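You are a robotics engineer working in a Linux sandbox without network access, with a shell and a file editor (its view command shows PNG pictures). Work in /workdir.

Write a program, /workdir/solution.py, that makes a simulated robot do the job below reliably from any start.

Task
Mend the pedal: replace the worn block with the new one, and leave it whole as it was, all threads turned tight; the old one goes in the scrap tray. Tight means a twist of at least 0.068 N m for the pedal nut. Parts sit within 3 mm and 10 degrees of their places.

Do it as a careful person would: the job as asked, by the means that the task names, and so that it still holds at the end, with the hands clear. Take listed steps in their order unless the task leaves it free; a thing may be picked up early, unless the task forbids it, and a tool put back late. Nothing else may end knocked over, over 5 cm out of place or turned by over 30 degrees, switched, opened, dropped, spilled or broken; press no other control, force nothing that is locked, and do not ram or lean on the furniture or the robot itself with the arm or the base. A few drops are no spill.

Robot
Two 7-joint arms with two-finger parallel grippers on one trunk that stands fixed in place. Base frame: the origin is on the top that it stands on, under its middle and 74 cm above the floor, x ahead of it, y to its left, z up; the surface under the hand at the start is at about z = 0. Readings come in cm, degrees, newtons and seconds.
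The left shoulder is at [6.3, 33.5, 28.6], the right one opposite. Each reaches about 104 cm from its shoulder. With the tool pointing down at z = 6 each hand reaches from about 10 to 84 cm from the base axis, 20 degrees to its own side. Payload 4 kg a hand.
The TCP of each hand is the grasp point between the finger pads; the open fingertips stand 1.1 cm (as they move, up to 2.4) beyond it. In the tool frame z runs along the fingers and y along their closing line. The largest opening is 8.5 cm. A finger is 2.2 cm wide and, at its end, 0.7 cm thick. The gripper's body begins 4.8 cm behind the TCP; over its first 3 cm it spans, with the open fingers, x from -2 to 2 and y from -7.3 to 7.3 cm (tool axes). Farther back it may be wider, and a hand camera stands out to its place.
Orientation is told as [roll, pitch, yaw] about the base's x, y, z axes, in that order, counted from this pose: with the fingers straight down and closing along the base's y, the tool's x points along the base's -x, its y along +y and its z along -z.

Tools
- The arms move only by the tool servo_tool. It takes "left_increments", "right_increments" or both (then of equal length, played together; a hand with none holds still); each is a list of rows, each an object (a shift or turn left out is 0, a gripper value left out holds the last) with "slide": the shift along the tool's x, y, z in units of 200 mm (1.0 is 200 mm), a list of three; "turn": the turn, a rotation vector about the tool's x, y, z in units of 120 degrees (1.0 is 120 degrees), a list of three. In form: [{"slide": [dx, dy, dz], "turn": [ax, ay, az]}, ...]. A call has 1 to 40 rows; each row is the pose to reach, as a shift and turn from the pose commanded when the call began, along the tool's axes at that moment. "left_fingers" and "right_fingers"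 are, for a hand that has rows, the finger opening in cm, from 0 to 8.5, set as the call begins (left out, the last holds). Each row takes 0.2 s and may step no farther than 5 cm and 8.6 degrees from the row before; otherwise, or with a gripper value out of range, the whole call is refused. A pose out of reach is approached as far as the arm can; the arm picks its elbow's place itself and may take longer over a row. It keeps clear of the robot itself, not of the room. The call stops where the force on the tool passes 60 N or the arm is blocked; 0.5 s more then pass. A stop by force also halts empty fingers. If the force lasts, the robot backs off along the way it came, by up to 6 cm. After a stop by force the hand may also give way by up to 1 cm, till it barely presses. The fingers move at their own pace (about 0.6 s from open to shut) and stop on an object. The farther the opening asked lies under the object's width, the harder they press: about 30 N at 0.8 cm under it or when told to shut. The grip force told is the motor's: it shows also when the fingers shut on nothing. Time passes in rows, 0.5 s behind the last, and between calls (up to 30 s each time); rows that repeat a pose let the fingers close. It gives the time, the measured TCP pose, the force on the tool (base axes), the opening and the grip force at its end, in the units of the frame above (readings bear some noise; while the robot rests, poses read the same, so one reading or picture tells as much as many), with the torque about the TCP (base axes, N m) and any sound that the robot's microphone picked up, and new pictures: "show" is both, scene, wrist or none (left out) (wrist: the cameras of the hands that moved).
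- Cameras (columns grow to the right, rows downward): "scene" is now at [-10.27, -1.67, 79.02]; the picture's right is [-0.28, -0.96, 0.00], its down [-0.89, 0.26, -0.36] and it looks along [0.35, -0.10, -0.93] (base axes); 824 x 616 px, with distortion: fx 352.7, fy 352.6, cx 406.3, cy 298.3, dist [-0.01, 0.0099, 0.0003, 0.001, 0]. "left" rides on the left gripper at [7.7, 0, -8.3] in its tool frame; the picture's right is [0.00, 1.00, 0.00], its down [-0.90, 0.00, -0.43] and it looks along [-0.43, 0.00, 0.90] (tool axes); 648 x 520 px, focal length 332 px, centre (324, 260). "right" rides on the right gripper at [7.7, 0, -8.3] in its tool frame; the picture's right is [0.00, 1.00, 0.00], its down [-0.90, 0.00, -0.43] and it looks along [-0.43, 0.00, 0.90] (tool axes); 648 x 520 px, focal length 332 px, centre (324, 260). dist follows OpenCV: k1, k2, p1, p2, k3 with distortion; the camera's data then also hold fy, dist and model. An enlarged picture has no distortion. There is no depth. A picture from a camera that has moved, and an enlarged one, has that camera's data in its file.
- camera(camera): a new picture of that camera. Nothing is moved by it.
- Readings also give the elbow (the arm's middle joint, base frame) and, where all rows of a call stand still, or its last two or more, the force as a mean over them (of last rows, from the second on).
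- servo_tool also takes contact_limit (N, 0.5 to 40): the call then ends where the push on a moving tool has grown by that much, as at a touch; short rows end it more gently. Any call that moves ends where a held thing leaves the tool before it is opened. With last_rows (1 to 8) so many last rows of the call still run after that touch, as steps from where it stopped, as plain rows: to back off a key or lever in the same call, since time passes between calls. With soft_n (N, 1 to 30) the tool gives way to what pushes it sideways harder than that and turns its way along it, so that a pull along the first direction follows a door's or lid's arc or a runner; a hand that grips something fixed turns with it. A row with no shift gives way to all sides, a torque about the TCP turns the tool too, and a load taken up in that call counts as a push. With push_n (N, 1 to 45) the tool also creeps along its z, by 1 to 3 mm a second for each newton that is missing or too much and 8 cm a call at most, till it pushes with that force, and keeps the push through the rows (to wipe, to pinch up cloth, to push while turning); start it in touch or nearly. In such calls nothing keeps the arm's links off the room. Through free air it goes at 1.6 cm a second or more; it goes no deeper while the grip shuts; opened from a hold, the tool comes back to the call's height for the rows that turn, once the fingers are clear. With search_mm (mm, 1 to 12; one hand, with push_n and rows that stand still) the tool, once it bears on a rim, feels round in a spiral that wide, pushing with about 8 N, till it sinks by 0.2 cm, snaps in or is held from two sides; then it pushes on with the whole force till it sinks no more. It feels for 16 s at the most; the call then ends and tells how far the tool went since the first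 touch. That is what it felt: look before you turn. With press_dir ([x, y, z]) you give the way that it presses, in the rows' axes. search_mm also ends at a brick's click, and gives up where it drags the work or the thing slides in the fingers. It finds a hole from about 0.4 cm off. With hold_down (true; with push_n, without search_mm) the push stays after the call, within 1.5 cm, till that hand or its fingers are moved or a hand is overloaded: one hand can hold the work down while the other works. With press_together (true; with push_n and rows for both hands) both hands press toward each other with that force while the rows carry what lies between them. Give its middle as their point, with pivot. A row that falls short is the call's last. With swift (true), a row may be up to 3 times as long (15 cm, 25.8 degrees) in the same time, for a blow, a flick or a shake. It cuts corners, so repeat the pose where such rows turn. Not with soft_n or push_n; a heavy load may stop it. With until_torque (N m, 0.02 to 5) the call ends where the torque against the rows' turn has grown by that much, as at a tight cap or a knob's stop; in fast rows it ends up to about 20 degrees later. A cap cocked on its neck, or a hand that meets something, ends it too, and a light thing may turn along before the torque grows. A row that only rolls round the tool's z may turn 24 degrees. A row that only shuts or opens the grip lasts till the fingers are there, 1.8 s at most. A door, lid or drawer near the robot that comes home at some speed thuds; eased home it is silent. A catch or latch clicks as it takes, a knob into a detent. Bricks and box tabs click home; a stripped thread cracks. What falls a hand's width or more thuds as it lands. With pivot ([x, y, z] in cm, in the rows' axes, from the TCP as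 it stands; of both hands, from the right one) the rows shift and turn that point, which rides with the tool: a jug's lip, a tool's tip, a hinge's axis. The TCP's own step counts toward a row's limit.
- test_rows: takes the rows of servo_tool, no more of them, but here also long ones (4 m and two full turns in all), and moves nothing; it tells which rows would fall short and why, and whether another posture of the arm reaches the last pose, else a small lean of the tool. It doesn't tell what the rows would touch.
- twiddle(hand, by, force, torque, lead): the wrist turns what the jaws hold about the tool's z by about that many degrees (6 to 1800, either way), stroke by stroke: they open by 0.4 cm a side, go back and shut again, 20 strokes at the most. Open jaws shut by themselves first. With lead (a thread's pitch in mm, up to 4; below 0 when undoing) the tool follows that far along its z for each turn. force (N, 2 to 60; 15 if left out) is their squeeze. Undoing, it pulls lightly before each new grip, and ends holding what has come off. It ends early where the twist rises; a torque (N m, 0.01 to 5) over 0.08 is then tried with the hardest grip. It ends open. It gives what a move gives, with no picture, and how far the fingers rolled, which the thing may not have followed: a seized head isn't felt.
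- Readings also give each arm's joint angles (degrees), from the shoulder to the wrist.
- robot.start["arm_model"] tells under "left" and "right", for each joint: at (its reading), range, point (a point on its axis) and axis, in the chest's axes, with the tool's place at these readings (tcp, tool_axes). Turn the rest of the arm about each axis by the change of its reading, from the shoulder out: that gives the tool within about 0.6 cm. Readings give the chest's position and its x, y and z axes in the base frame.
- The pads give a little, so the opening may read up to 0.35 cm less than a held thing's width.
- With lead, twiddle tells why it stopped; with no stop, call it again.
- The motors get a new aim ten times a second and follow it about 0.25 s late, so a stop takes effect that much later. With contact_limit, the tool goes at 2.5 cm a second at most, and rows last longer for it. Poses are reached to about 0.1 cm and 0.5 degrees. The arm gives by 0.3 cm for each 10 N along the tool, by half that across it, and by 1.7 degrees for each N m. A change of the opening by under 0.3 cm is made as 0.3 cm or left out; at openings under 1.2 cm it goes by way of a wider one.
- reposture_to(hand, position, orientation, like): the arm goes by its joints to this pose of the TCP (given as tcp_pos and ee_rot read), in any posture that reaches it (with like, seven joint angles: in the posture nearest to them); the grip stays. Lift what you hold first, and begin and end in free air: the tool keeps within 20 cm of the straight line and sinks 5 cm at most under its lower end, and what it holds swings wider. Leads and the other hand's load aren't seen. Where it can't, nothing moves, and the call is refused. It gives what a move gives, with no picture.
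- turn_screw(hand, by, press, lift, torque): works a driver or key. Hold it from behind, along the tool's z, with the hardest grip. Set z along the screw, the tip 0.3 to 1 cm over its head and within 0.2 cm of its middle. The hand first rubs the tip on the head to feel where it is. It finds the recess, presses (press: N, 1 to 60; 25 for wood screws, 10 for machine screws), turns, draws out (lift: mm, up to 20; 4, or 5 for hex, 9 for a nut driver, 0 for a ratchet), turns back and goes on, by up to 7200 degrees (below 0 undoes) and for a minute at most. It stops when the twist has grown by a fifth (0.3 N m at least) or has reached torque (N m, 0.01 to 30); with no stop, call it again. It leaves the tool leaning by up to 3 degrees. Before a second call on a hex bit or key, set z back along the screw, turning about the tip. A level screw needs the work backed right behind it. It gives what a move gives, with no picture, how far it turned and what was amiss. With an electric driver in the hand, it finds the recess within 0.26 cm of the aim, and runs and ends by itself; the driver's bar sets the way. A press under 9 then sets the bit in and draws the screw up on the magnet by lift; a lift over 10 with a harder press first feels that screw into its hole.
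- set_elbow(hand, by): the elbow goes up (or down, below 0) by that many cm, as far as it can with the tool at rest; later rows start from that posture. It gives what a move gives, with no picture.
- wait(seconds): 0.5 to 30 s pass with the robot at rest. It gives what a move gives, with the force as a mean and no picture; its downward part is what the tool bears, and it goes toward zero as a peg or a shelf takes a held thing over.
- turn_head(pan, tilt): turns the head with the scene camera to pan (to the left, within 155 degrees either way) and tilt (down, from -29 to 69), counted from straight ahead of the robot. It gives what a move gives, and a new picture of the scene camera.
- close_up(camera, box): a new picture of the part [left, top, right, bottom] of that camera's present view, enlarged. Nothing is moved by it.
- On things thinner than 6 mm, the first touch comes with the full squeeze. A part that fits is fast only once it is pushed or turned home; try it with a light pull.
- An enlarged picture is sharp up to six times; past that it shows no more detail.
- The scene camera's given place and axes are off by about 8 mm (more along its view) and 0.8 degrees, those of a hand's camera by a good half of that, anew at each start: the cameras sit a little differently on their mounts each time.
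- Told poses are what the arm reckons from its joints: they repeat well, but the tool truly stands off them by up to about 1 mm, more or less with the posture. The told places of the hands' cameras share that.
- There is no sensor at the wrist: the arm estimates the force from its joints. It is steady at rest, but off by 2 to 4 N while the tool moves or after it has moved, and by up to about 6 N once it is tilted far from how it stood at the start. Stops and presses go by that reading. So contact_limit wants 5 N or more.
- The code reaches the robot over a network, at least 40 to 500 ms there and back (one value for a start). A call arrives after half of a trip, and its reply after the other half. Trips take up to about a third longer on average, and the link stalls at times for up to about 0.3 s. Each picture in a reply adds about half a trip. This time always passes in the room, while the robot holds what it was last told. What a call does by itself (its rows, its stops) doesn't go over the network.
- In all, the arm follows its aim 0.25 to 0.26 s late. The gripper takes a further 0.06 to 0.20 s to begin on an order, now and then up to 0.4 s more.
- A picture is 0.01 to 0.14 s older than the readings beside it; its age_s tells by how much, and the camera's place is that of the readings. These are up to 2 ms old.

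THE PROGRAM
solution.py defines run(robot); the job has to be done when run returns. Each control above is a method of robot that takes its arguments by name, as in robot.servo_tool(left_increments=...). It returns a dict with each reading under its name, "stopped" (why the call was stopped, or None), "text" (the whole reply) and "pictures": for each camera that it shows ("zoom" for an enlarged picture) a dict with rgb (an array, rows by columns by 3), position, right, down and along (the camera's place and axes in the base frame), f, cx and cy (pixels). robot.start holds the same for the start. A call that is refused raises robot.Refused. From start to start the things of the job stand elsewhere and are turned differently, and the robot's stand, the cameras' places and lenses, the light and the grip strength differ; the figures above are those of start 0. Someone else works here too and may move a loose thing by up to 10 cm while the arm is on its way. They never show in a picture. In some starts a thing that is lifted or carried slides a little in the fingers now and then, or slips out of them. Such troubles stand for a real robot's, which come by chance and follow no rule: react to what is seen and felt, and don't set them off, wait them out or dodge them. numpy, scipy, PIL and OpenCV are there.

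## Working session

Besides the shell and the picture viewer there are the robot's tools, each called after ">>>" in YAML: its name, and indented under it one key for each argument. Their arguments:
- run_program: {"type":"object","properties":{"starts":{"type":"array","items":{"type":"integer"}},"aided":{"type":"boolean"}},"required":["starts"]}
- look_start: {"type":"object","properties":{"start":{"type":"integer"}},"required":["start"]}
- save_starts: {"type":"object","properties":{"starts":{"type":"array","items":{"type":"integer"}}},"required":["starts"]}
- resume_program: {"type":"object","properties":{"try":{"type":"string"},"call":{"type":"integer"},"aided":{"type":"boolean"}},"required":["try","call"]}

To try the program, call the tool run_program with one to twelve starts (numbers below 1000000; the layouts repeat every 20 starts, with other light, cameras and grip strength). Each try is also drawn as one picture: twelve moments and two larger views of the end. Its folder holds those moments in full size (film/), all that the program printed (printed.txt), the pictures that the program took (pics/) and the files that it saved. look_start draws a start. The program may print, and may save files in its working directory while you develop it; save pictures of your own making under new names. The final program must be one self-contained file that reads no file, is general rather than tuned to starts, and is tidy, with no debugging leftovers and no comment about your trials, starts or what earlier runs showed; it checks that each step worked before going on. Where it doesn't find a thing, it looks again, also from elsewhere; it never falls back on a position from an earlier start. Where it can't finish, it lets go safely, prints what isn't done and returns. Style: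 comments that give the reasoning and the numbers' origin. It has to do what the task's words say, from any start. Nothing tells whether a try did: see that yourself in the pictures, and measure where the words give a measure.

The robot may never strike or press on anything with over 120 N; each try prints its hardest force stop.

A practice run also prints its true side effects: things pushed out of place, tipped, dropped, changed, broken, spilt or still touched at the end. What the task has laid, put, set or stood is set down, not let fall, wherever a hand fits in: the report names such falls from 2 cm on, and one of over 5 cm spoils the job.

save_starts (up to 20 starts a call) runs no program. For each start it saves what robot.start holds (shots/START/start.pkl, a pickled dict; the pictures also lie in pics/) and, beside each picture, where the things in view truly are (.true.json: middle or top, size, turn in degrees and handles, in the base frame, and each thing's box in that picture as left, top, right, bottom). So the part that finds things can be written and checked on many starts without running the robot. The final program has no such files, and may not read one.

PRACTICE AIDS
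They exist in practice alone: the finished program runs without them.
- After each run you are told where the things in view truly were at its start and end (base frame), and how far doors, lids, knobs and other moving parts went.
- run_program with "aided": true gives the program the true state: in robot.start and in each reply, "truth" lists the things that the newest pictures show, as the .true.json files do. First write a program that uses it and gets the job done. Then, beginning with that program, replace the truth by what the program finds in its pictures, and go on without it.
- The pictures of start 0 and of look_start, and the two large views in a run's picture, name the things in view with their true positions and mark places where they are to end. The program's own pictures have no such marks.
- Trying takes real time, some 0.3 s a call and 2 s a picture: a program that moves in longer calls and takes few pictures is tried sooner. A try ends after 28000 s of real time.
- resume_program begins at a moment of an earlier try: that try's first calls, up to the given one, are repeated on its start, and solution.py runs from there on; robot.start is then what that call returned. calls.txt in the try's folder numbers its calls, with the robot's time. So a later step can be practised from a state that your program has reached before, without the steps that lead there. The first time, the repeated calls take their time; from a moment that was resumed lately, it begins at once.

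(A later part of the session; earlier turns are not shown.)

View /workdir/v/m1.png

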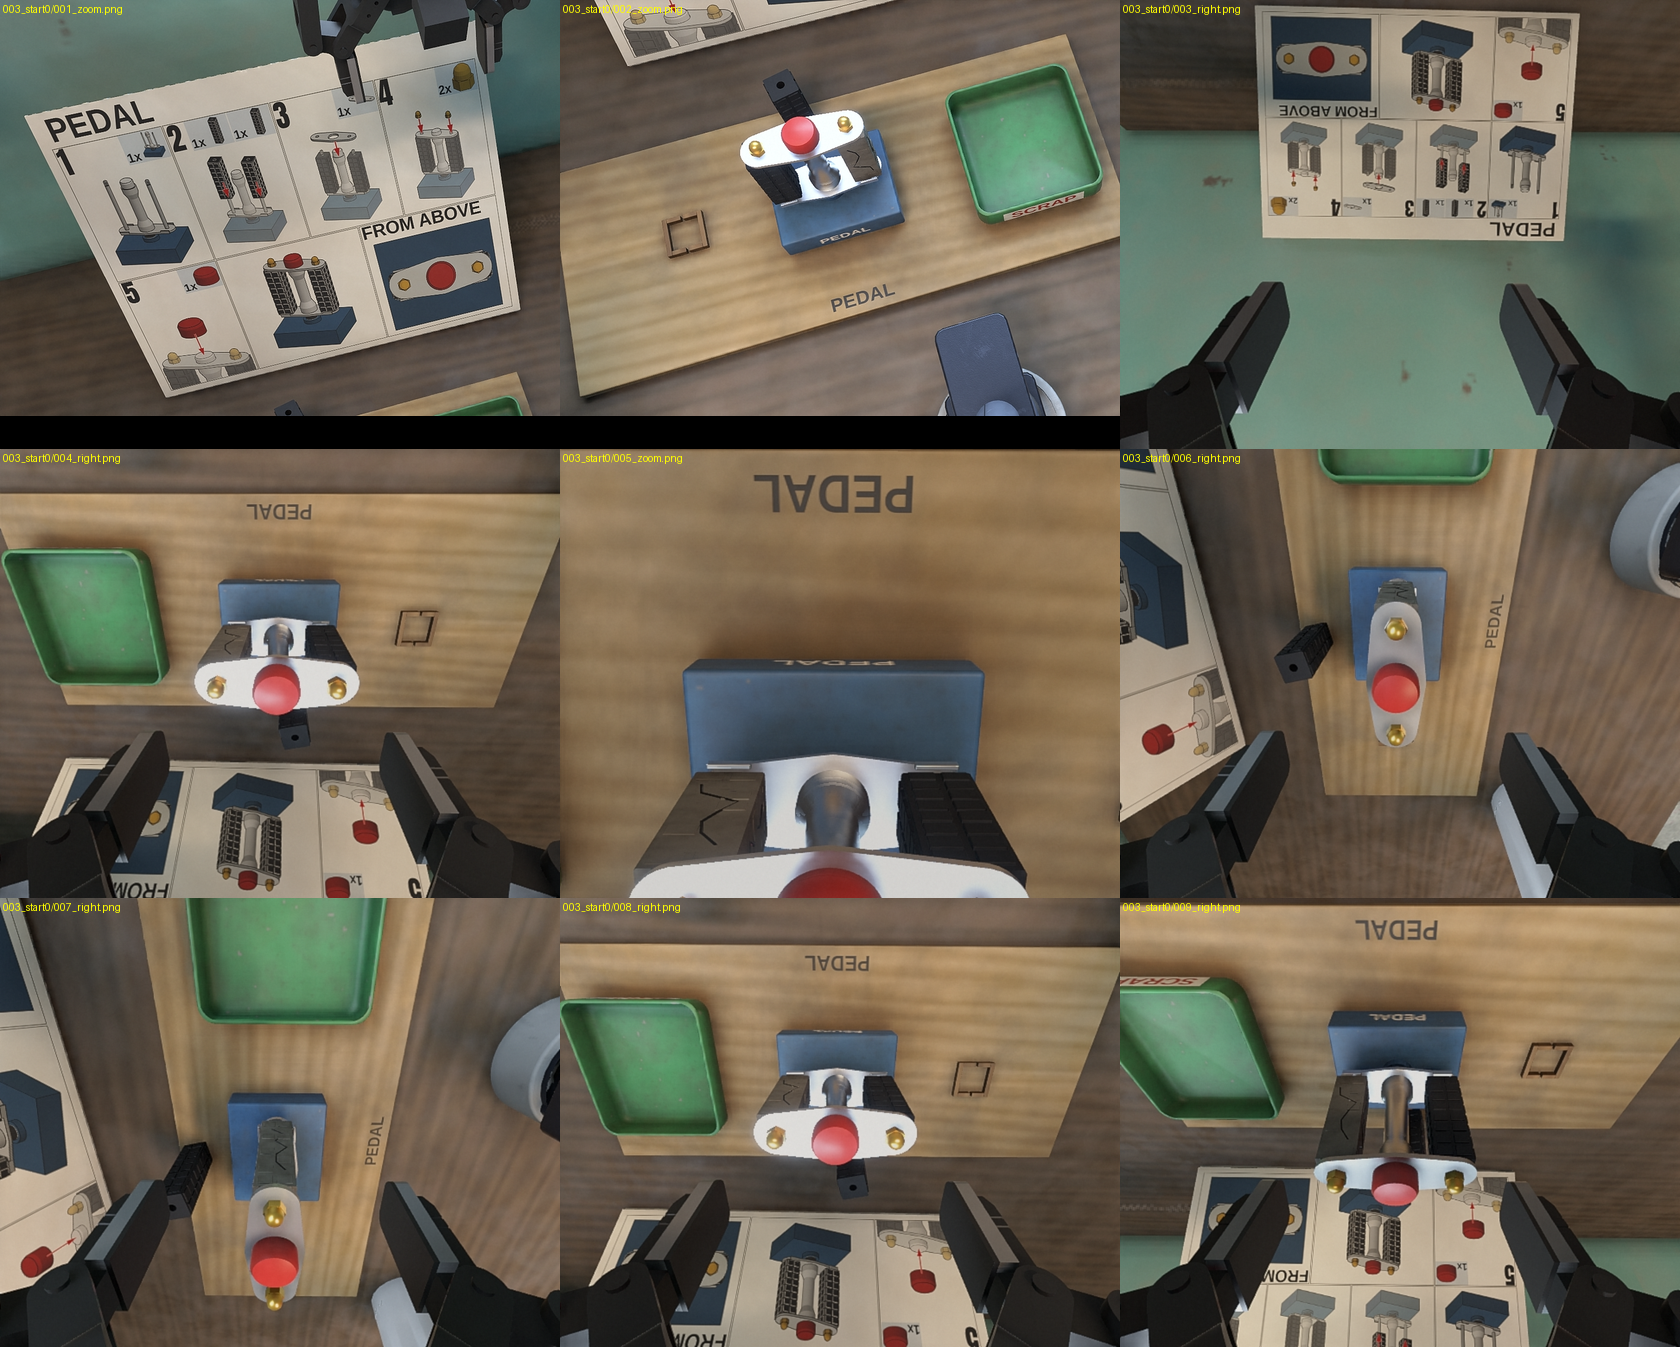

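View /workdir/v/m2.png

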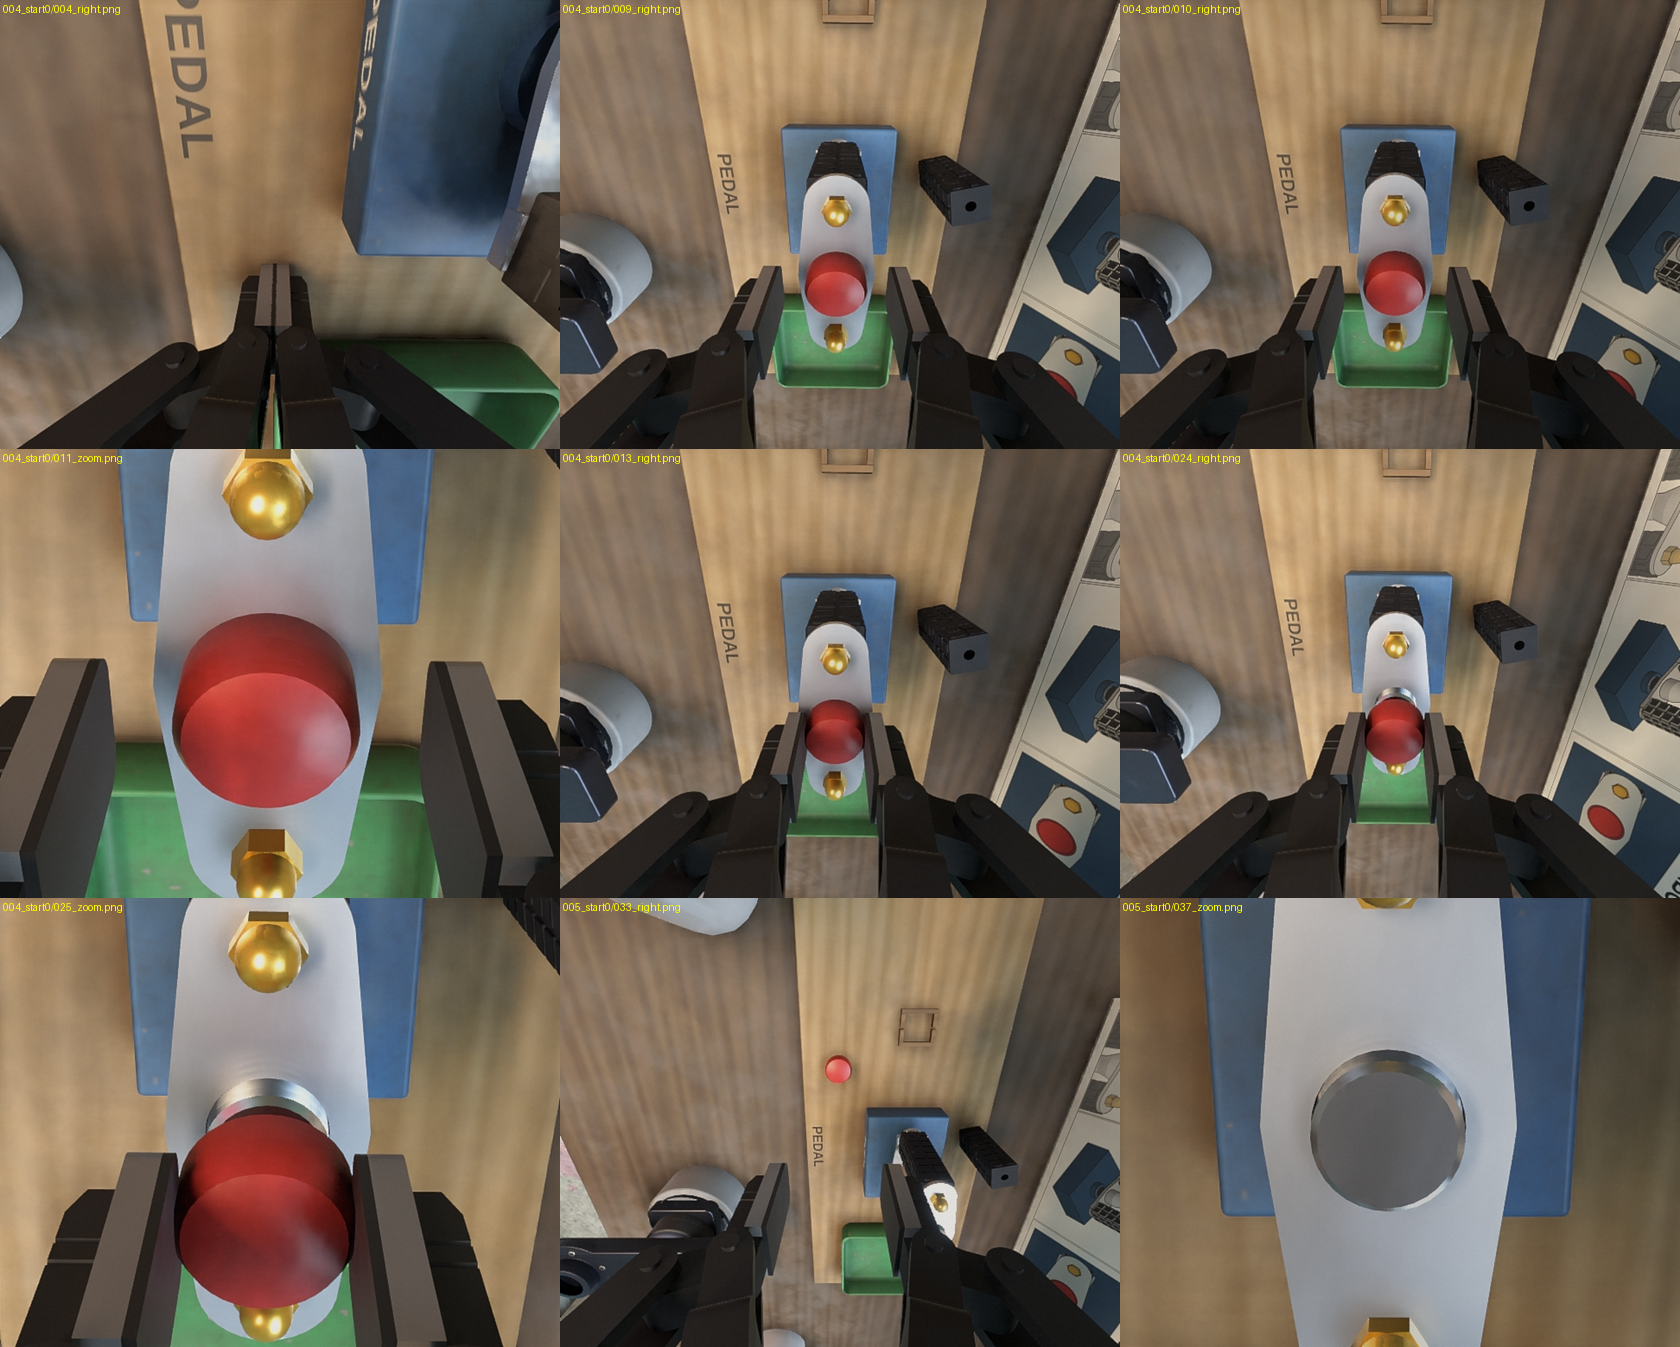

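View /workdir/v/m3.png

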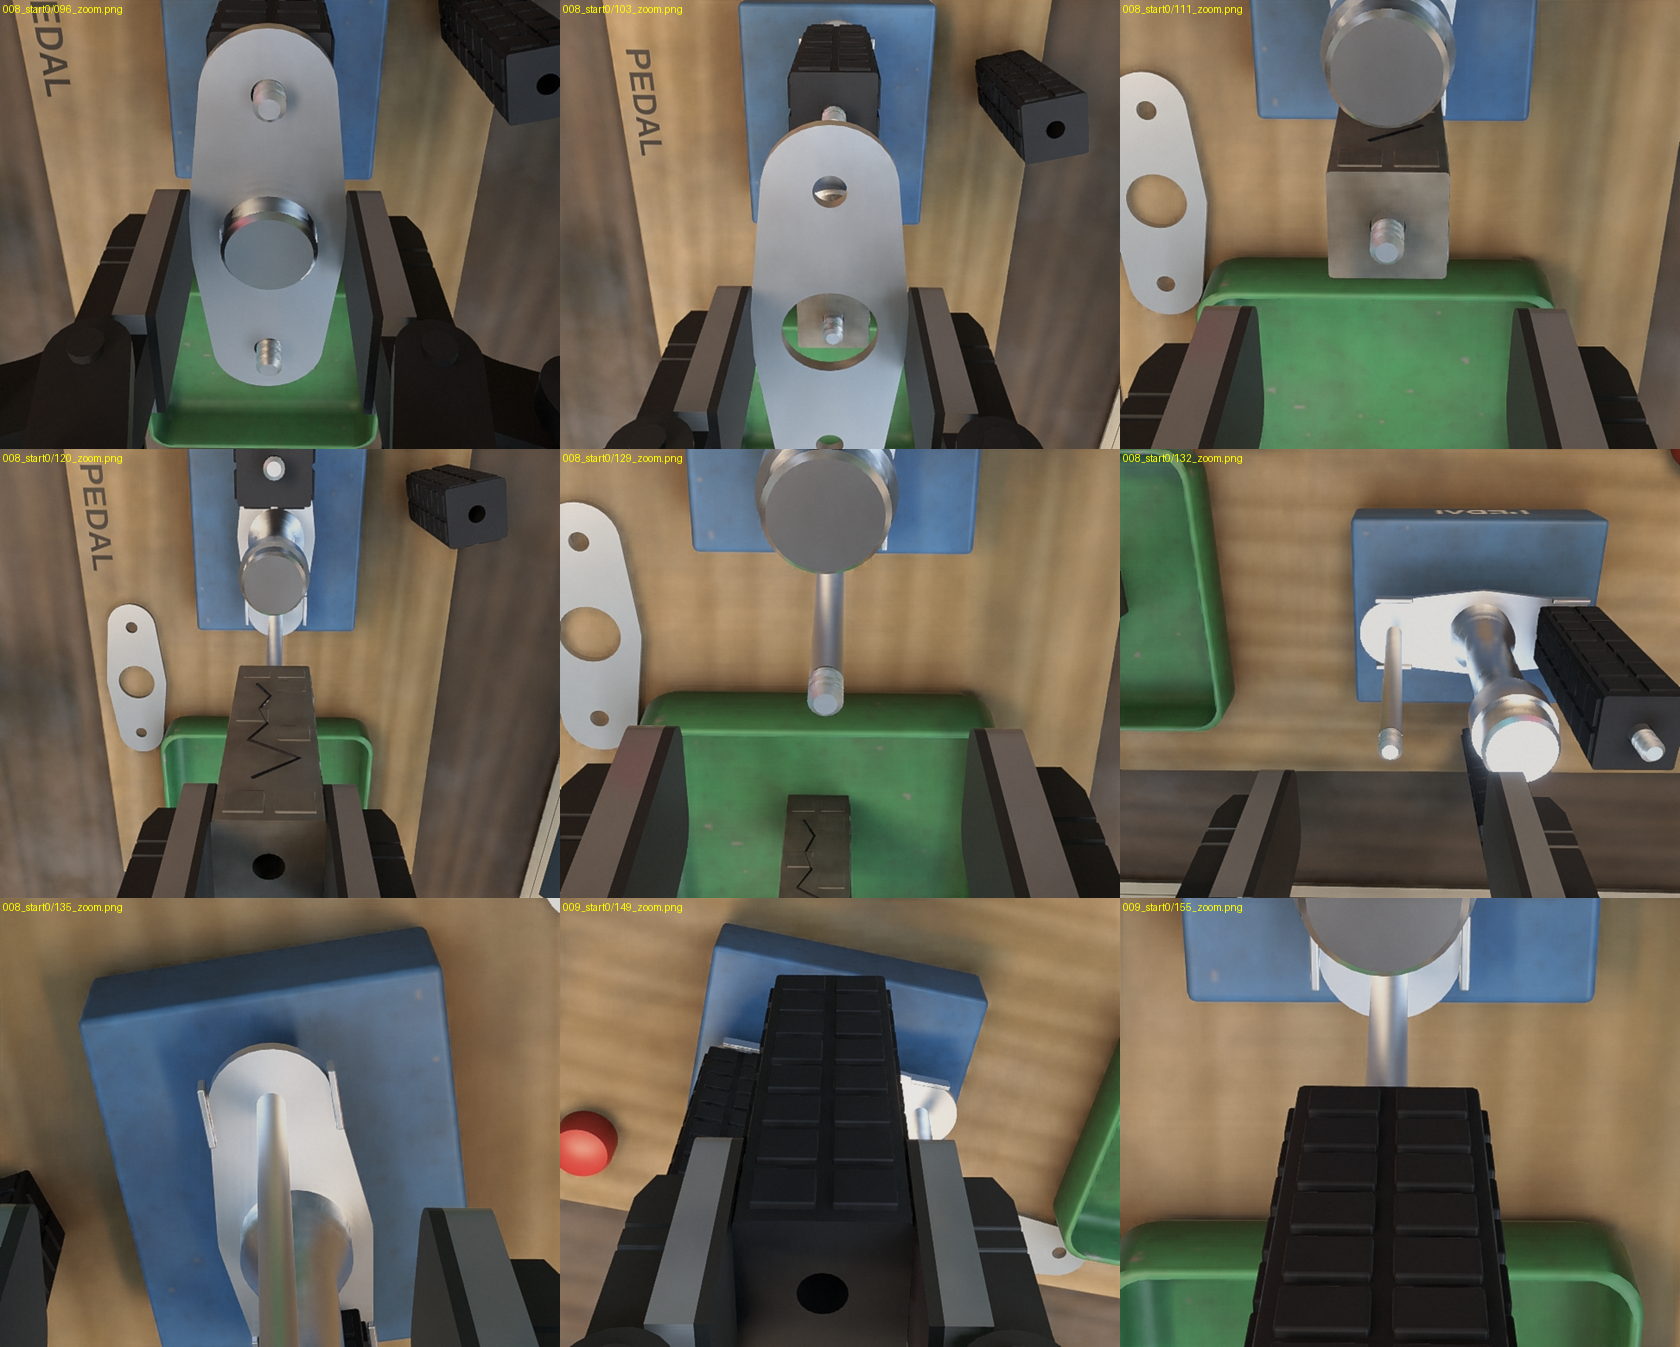

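```bash
cd /workdir && python3 - <<'E'
import pickle,json,numpy as np
for s in range(20):
    d=pickle.load(open(f'shots/{s}/start.pkl','rb'))
    t={x['name']:x for x in json.load(open(f'shots/{s}/pics/000_scene.true.json'))['things']}
    print(s,t['pedal body']['centre'][:2],'L',d['left_tcp_pos'],d['left_ee_rot'],d['left_elbow'],'R',d['right_tcp_pos'],d['right_ee_rot'],d['right_joint angles'],d['head pan, tilt'], round(d['pictures']['scene']['f']), round(d['pictures']['right']['f']))
print(d.keys()); print(d['arm_model']['right']); print({k:v for k,v in d['pictures']['scene'].items() if k!='rgb'});print({k:v for k,v in d['pictures']['right'].items() if k!='rgb'})
E
cat runs/003_start0/pics/005_zoom.json; cat runs/004_start0/pics/009_right.json; ls runs/004_start0 runs/004_start0/pics
```

```text
0 [23.5, 8.0] L [49.14, 38.94, 36.99] [0.0, 0.0, 0.0] [20.42, 26.1, 67.5] R [36.42, -9.41, 39.84] [0.0, 0.0, 0.0] [33.9, 9.8, -4.6, 78.9, 0.8, 91.3, 141.5] [-16.3, 68.8] 353 332
1 [23.5, 13.0] L [40.49, 47.86, 41.11] [0.0, -0.1, -0.1] [14.4, 30.5, 69.79] R [37.5, -3.08, 31.07] [0.0, 0.0, 0.0] [39.9, 17.8, -4.9, 84.5, 1.5, 77.8, 135.2] [19.3, 68.8] 345 332
2 [28.5, 3.0] L [44.01, 13.32, 32.17] [0.0, 0.0, 0.0] [19.69, 32.59, 68.39] R [43.18, -15.54, 30.44] [0.0, 0.2, 0.1] [-5.2, 19.5, -41.8, 88.7, 13.1, 77.0, 142.2] [10.8, 67.7] 427 332
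3 [23.5, 8.0] L [49.38, 38.6, 32.22] [0.0, 0.0, -0.1] [20.8, 26.21, 67.39] R [45.65, -5.71, 37.58] [-0.1, 0.0, -0.1] [26.7, 24.2, -13.3, 63.8, 5.5, 92.7, 141.3] [8.2, 62.8] 373 332
4 [23.5, 8.0] L [37.56, 26.51, 35.75] [0.0, 0.1, 0.0] [16.5, 49.82, 65.8] R [37.22, -5.44, 32.08] [0.0, 0.0, 0.0] [33.2, 15.4, -10.7, 86.2, 2.9, 78.7, 135.9] [18.1, 68.8] 432 332
5 [28.5, 8.0] L [39.35, 23.79, 32.55] [-0.1, 0.0, 0.1] [11.7, 37.21, 70.11] R [36.76, -8.01, 36.52] [0.0, 0.0, 0.1] [26.7, 12.1, -15.7, 82.5, 3.3, 85.8, 137.7] [-1.2, 63.2] 335 332
6 [18.5, -2.0] L [54.25, 2.89, 33.76] [0.0, 0.1, 0.0] [29.3, 21.71, 61.71] R [37.61, -26.56, 35.61] [0.0, -0.1, 0.0] [119.9, -30.5, 72.7, 97.6, 29.0, 91.9, 131.3] [-8.6, 56.5] 323 332
7 [23.5, 18.0] L [41.61, 58.85, 31.18] [0.0, 0.0, 0.0] [18.49, 38.5, 68.39] R [37.62, 0.36, 38.18] [0.0, 0.0, 0.0] [47.3, 20.2, 1.5, 67.9, -0.5, 92.0, 134.1] [-12.0, 68.8] 353 332
8 [33.5, 3.0] L [34.93, 13.91, 40.89] [0.0, 0.1, 0.0] [10.1, 33.09, 70.5] R [42.75, -16.93, 30.4] [0.0, 0.0, 0.1] [-9.8, 18.7, -45.3, 90.5, 13.6, 76.4, 142.9] [1.8, 60.4] 320 332
9 [28.5, 8.0] L [46.43, 28.34, 35.15] [0.1, -0.1, -0.1] [20.12, 45.59, 66.19] R [36.03, -10.72, 37.4] [-0.1, 0.1, 0.1] [17.6, 9.6, -22.9, 84.4, 3.8, 86.9, 139.7] [28.6, 63.9] 341 332
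10 [23.5, 8.0] L [48.29, 40.02, 33.95] [0.1, 0.0, 0.0] [19.7, 27.29, 67.99] R [37.35, -4.71, 35.31] [0.0, 0.0, 0.0] [38.0, 15.2, -5.3, 80.2, 1.4, 84.6, 136.7] [0.9, 68.8] 420 332
11 [23.5, 8.0] L [32.56, 18.77, 37.5] [-0.1, 0.0, 0.1] [5.1, 34.01, 70.59] R [37.34, -4.71, 31.83] [-0.1, 0.0, 0.0] [35.5, 16.1, -8.7, 85.6, 2.5, 78.5, 135.7] [-2.6, 58.3] 337 332
12 [28.5, 13.0] L [40.57, 36.16, 38.69] [0.0, 0.0, 0.0] [13.12, 51.0, 65.9] R [37.41, -4.02, 33.35] [0.0, 0.0, 0.0] [37.7, 16.3, -6.6, 82.3, 1.9, 81.5, 135.6] [21.1, 53.8] 354 332
13 [28.5, 8.0] L [38.6, 24.97, 36.69] [0.0, 0.0, 0.1] [9.0, 35.21, 70.51] R [36.9, -7.39, 33.49] [0.0, 0.0, 0.0] [29.4, 13.1, -12.9, 86.7, 2.9, 80.5, 137.5] [26.0, 68.8] 391 332
14 [23.5, 13.0] L [38.95, 38.0, 35.37] [0.1, -0.1, 0.2] [12.3, 54.6, 64.19] R [37.7, 0.05, 33.14] [0.0, 0.0, 0.0] [45.9, 20.3, -0.3, 76.9, 0.2, 82.8, 133.8] [16.8, 65.4] 334 332
15 [28.5, 3.0] L [34.97, 13.91, 40.79] [0.0, 0.0, 0.0] [10.11, 33.09, 70.5] R [41.76, -19.32, 37.34] [0.0, 0.0, 0.0] [-24.1, 18.3, -62.5, 82.4, 16.1, 88.9, 142.5] [-0.4, 63.3] 412 332
16 [23.5, -2.0] L [45.36, 7.67, 31.6] [-0.1, 0.0, 0.0] [20.72, 26.59, 67.5] R [37.94, -25.99, 37.24] [0.1, -0.2, 0.4] [122.0, -30.7, 72.4, 94.3, 29.2, 94.9, 130.9] [-3.3, 68.8] 337 332
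17 [28.5, 3.0] L [42.21, 18.15, 35.98] [-0.1, 0.0, -0.1] [15.2, 34.1, 69.61] R [35.73, -11.81, 37.61] [0.0, 0.0, 0.0] [13.2, 8.4, -26.2, 85.6, 3.7, 86.9, 140.7] [-0.4, 60.8] 399 332
18 [23.5, 13.0] L [41.45, 47.03, 32.03] [0.0, 0.0, 0.1] [15.8, 30.0, 69.41] R [37.57, 2.01, 34.92] [0.1, 0.0, 0.0] [48.6, 21.9, 1.3, 71.3, -0.5, 86.8, 132.7] [19.8, 64.4] 371 332
19 [28.5, 8.0] L [48.2, 25.13, 33.57] [0.0, 0.0, 0.1] [23.49, 44.62, 65.1] R [44.09, -12.91, 34.48] [0.0, 0.1, 0.1] [6.2, 19.1, -31.0, 79.2, 9.7, 84.4, 143.3] [-14.8, 68.8] 444 332
dict_keys(['stopped', 'text', 'clock', 'left_tcp_pos', 'left_ee_rot', 'left_wrist_force', 'left_ft_torque', 'left_gripper_width', 'left_gripper_force', 'left_joint angles', 'left_elbow', 'right_tcp_pos', 'right_ee_rot', 'right_wrist_force', 'right_ft_torque', 'right_gripper_width', 'right_gripper_force', 'right_joint angles', 'right_elbow', 'chest position', 'chest axes', 'head pan, tilt', 'pictures', 'arm_model'])
{'at': [6.24, 19.14, -30.95, 79.2, 9.68, 84.37, 143.31], 'range': [[-175.0, 175.0], [-126.0, 126.0], [-175.0, 175.0], [2.0, 145.0], [-175.0, 175.0], [-117.0, 117.0], [-175.0, 175.0]], 'point': [[6.0, -33.0, -12.83], [6.06, -33.53, 0.0], [12.98, -33.42, 19.88], [19.47, -32.16, 39.86], [35.72, -19.24, 37.9], [44.16, -12.92, 36.85], [44.12, -12.9, 20.1]], 'axis': [[0.0, 0.0, 1.0], [-0.1086, 0.9941, 0.0], [-0.3259, -0.0356, -0.9447], [-0.5761, 0.7998, 0.1686], [-0.7973, -0.5953, 0.0992], [-0.5982, 0.8014, 0.0012], [0.0016, -0.0003, 1.0]], 'slides': [False, False, False, False, False, False, False], 'tcp': [44.1, -12.9, 5.9], 'tool_axes': [[-1.0, -0.0009, 0.0016], [-0.0009, 1.0, 0.0004], [-0.0016, 0.0003, -1.0]]}
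{'position': array([-10.22,  -1.53,  79.02]), 'right': array([-0.2554, -0.9668,  0.    ]), 'down': array([-0.9011,  0.2381, -0.3624]), 'along': array([ 0.3503, -0.0926, -0.932 ]), 'f': 443.7, 'cx': 406.3, 'cy': 298.3, 'fy': 443.6, 'dist': array([-0.01  ,  0.0099,  0.0003,  0.001 ,  0.    ]), 'model': 'radial', 'age_s': 0.035}
{'position': array([ 36.37, -12.89,  42.83]), 'right': array([5.e-04, 1.e+00, 7.e-04]), 'down': array([ 9.032e-01, -7.000e-04,  4.293e-01]), 'along': array([ 4.293e-01,  4.000e-04, -9.032e-01]), 'f': 332.2, 'cx': 324.0, 'cy': 260.0, 'age_s': 0.043}
{"position": [15.81, 8.01, 28.37], "right": [0.0055, 1.0, 0.002], "down": [0.9041, -0.0058, 0.4274], "along": [0.4274, -0.0005, -0.9041], "f": 828.0, "cx": 324.0, "cy": 509.2, "age_s": 0.104}{"position": [23.52, 15.67, 24.55], "right": [1.0, 0.0006, -0.0027], "down": [0.0017, -0.903, 0.4297], "along": [-0.0022, -0.4297, -0.903], "f": 332.2, "cx": 324.0, "cy": 260.0, "age_s": 0.117}runs/004_start0:
calls.txt
film
film.png
pics
printed.txt
solution.py

runs/004_start0/pics:
000_left.json
000_left.png
000_right.json
000_right.png
000_scene.json
000_scene.png
004_right.json
004_right.png
009_right.json
009_right.png
010_right.json
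010_right.png
011_zoom.json
011_zoom.png
013_right.json
013_right.png
024_right.json
024_right.png
025_zoom.json
025_zoom.png
```

```bash
cd /workdir && cat > solution.py <<'E'
import numpy as np, pickle
from scipy.spatial.transform import Rotation as Rot
R0=np.diag([-1.,1.,-1.])
def Rz(a): return Rot.from_euler('z',a,degrees=True).as_matrix()
class Arm:
    def __init__(s,robot,h):
        s.r=robot;s.h=h;s.yaw=0.;s.take(robot.start)
        pic=robot.start['pictures'][h]
        Rc=np.stack([pic['right'],pic['down'],pic['along']],1)
        s.cR=s.R.T@Rc; s.cp=s.R.T@(pic['position']-s.p)
    def take(s,rep):
        s.rep=rep;h=s.h
        s.p=np.array(rep[h+'_tcp_pos'],float)
        s.R=Rot.from_euler('xyz',rep[h+'_ee_rot'],degrees=True).as_matrix()@R0
        s.yaw+=(rep[h+'_ee_rot'][2]-s.yaw+180)%360-180
        s.F=np.array(rep.get(h+'_mean force',rep[h+'_wrist_force']),float);s.w=rep[h+'_gripper_width']
    def rows(s,ps,Rs,hold=0,fingers=None,**kw):
        pass
    def to(s,p,yaw=None,step=4.,fingers=None,hold=0,**kw):
        yaw=s.yaw if yaw is None else yaw
        d=s.R.T@(np.array(p,float)-s.p); dy=yaw-s.yaw
        lean=Rot.from_matrix(s.R.T@Rz(s.yaw)@R0).as_rotvec()
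        n=int(max(1,np.ceil(np.linalg.norm(d)/step),np.ceil(abs(dy)/8)))
        rows=[]
        for i in range(1,n+1):
            k=i/n
            rv=(Rot.from_rotvec(lean*k)*Rot.from_euler('z',-dy*k,degrees=True)).as_rotvec(degrees=True)
            rows.append({'slide':list(d*k/20),'turn':list(rv/120)})
        rows+=[rows[-1]]*hold
        if fingers is not None: kw[s.h+'_fingers']=fingers
        rep=s.r.servo_tool(**{s.h+'_increments':rows},**kw)
        s.yaw=yaw;s.take(rep);return rep
    def by(s,d,fingers=None,hold=0,n=1,**kw):
        d=s.R.T@np.array(d,float)
        rows=[{'slide':list(d*(i+1)/n/20)} for i in range(n)];rows+=[rows[-1]]*hold
        if fingers is not None: kw[s.h+'_fingers']=fingers
        s.take(s.r.servo_tool(**{s.h+'_increments':rows},**kw))
    def fine(s,p,yaw=None,**kw):
        s.to(p,yaw,hold=1,**kw)
        for i in range(3):
            e=np.linalg.norm(s.p-p)
            print('   fine err',np.round(s.p-p,2),s.rep[s.h+'_ee_rot'])
            if e<0.03:break
            s.to(p,yaw,hold=1)
    def zoom(s,P,tag=''):
        Rc=s.R@s.cR;pc=s.p+s.R@s.cp
        q=(np.array(P)-pc)@Rc;uv=q[:,:2]/q[:,2:]*332.2+[324,260]
        lo,hi=uv.min(0)-12,uv.max(0)+12
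        k=min(6,max(1,min(648/(hi-lo)[0],520/(hi-lo)[1])))
        half=np.array([324,260])/k;c=np.clip((lo+hi)/2,half,[648,520]-half)
        box=[int(x) for x in np.round([*(c-half),*(c+half)])]
        r=s.r.close_up(camera=s.h,box=box)
        LOG.append(dict(tag=tag,pic=r['pictures']['zoom'],p=s.p,R=s.R,w=s.w,truth=r.get('truth'),box=box))
    def tell(s,tag=''):
        r=s.rep;h=s.h
        print(tag,'t',r['clock'],'p',r[h+'_tcp_pos'],'rot',r[h+'_ee_rot'],'F',s.F,'T',r[h+'_ft_torque'],'w',s.w,r[h+'_gripper_force'],'j',r[h+'_joint angles'],'el',r[h+'_elbow'],r['stopped'])
LOG=[]
def run(robot):
    import time
    print('wall',time.time())
    A=Arm(robot,'right');L=Arm(robot,'left')
    T={t['name']:t for t in robot.start['truth']}
    cx,cy,_=T['pedal body']['centre'];c=np.array([cx,cy,0])
    L.to([L.p[0],L.p[1],44]);L.to([30,cy+42,48]);L.tell('left')
    A.to([cx+2,cy+2,32],0,fingers=8.5);A.tell()
    A.take(robot.set_elbow(hand='right',by=20));A.tell('elbow')
    r=robot.camera(camera='right');LOG.append(dict(tag='over',pic=r['pictures']['right'],p=A.p,R=A.R,w=A.w,truth=r.get('truth')))
    P=[c+[x,y,z] for x in(-4,4) for y in(-5,5) for z in(.9,3.9)]+[c+[x,y,z] for x in(-1.7,1.7) for y in(-4.6,4.6) for z in(13.2,14.9)]
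    for yaw,off,z in((0,0,21),(-90,0,21),(-180,0,21),(-270,0,21),(-180,4,25),(-90,3,23),(0,4,25)):
        A.fine(c+Rz(yaw)@[off,0,z],yaw);A.tell('view');A.zoom(P,'cal')
    for yaw in(-90,0):
      for dy,name,z,o in((3.3,'nut',15.95,2.0),(-3.3,'nut',15.95,2.0)):
        if yaw==0: yaw_=-30
        else: yaw_=yaw
        A.fine(c+[0,dy,19],yaw_,fingers=o);A.zoom(P,'above')
        A.fine(c+[0,dy,z],yaw_)
        A.by([0,0,0],hold=2);A.tell('open ')
        A.by([0,0,0],hold=4,fingers=0);A.tell('shut ')
        if yaw==-90:A.zoom([A.p+[x,y,z] for x in(-1.5,1.5) for y in(-1.5,1.5) for z in(-3,-1)],'grip')
        A.by([0,0,0],hold=3,fingers=o);A.tell('open ')
        A.to(c+[0,dy,19],yaw_)
    pickle.dump(LOG,open('log.pkl','wb'))
    print('wall',time.time())
E
```

```text
(no output)
```

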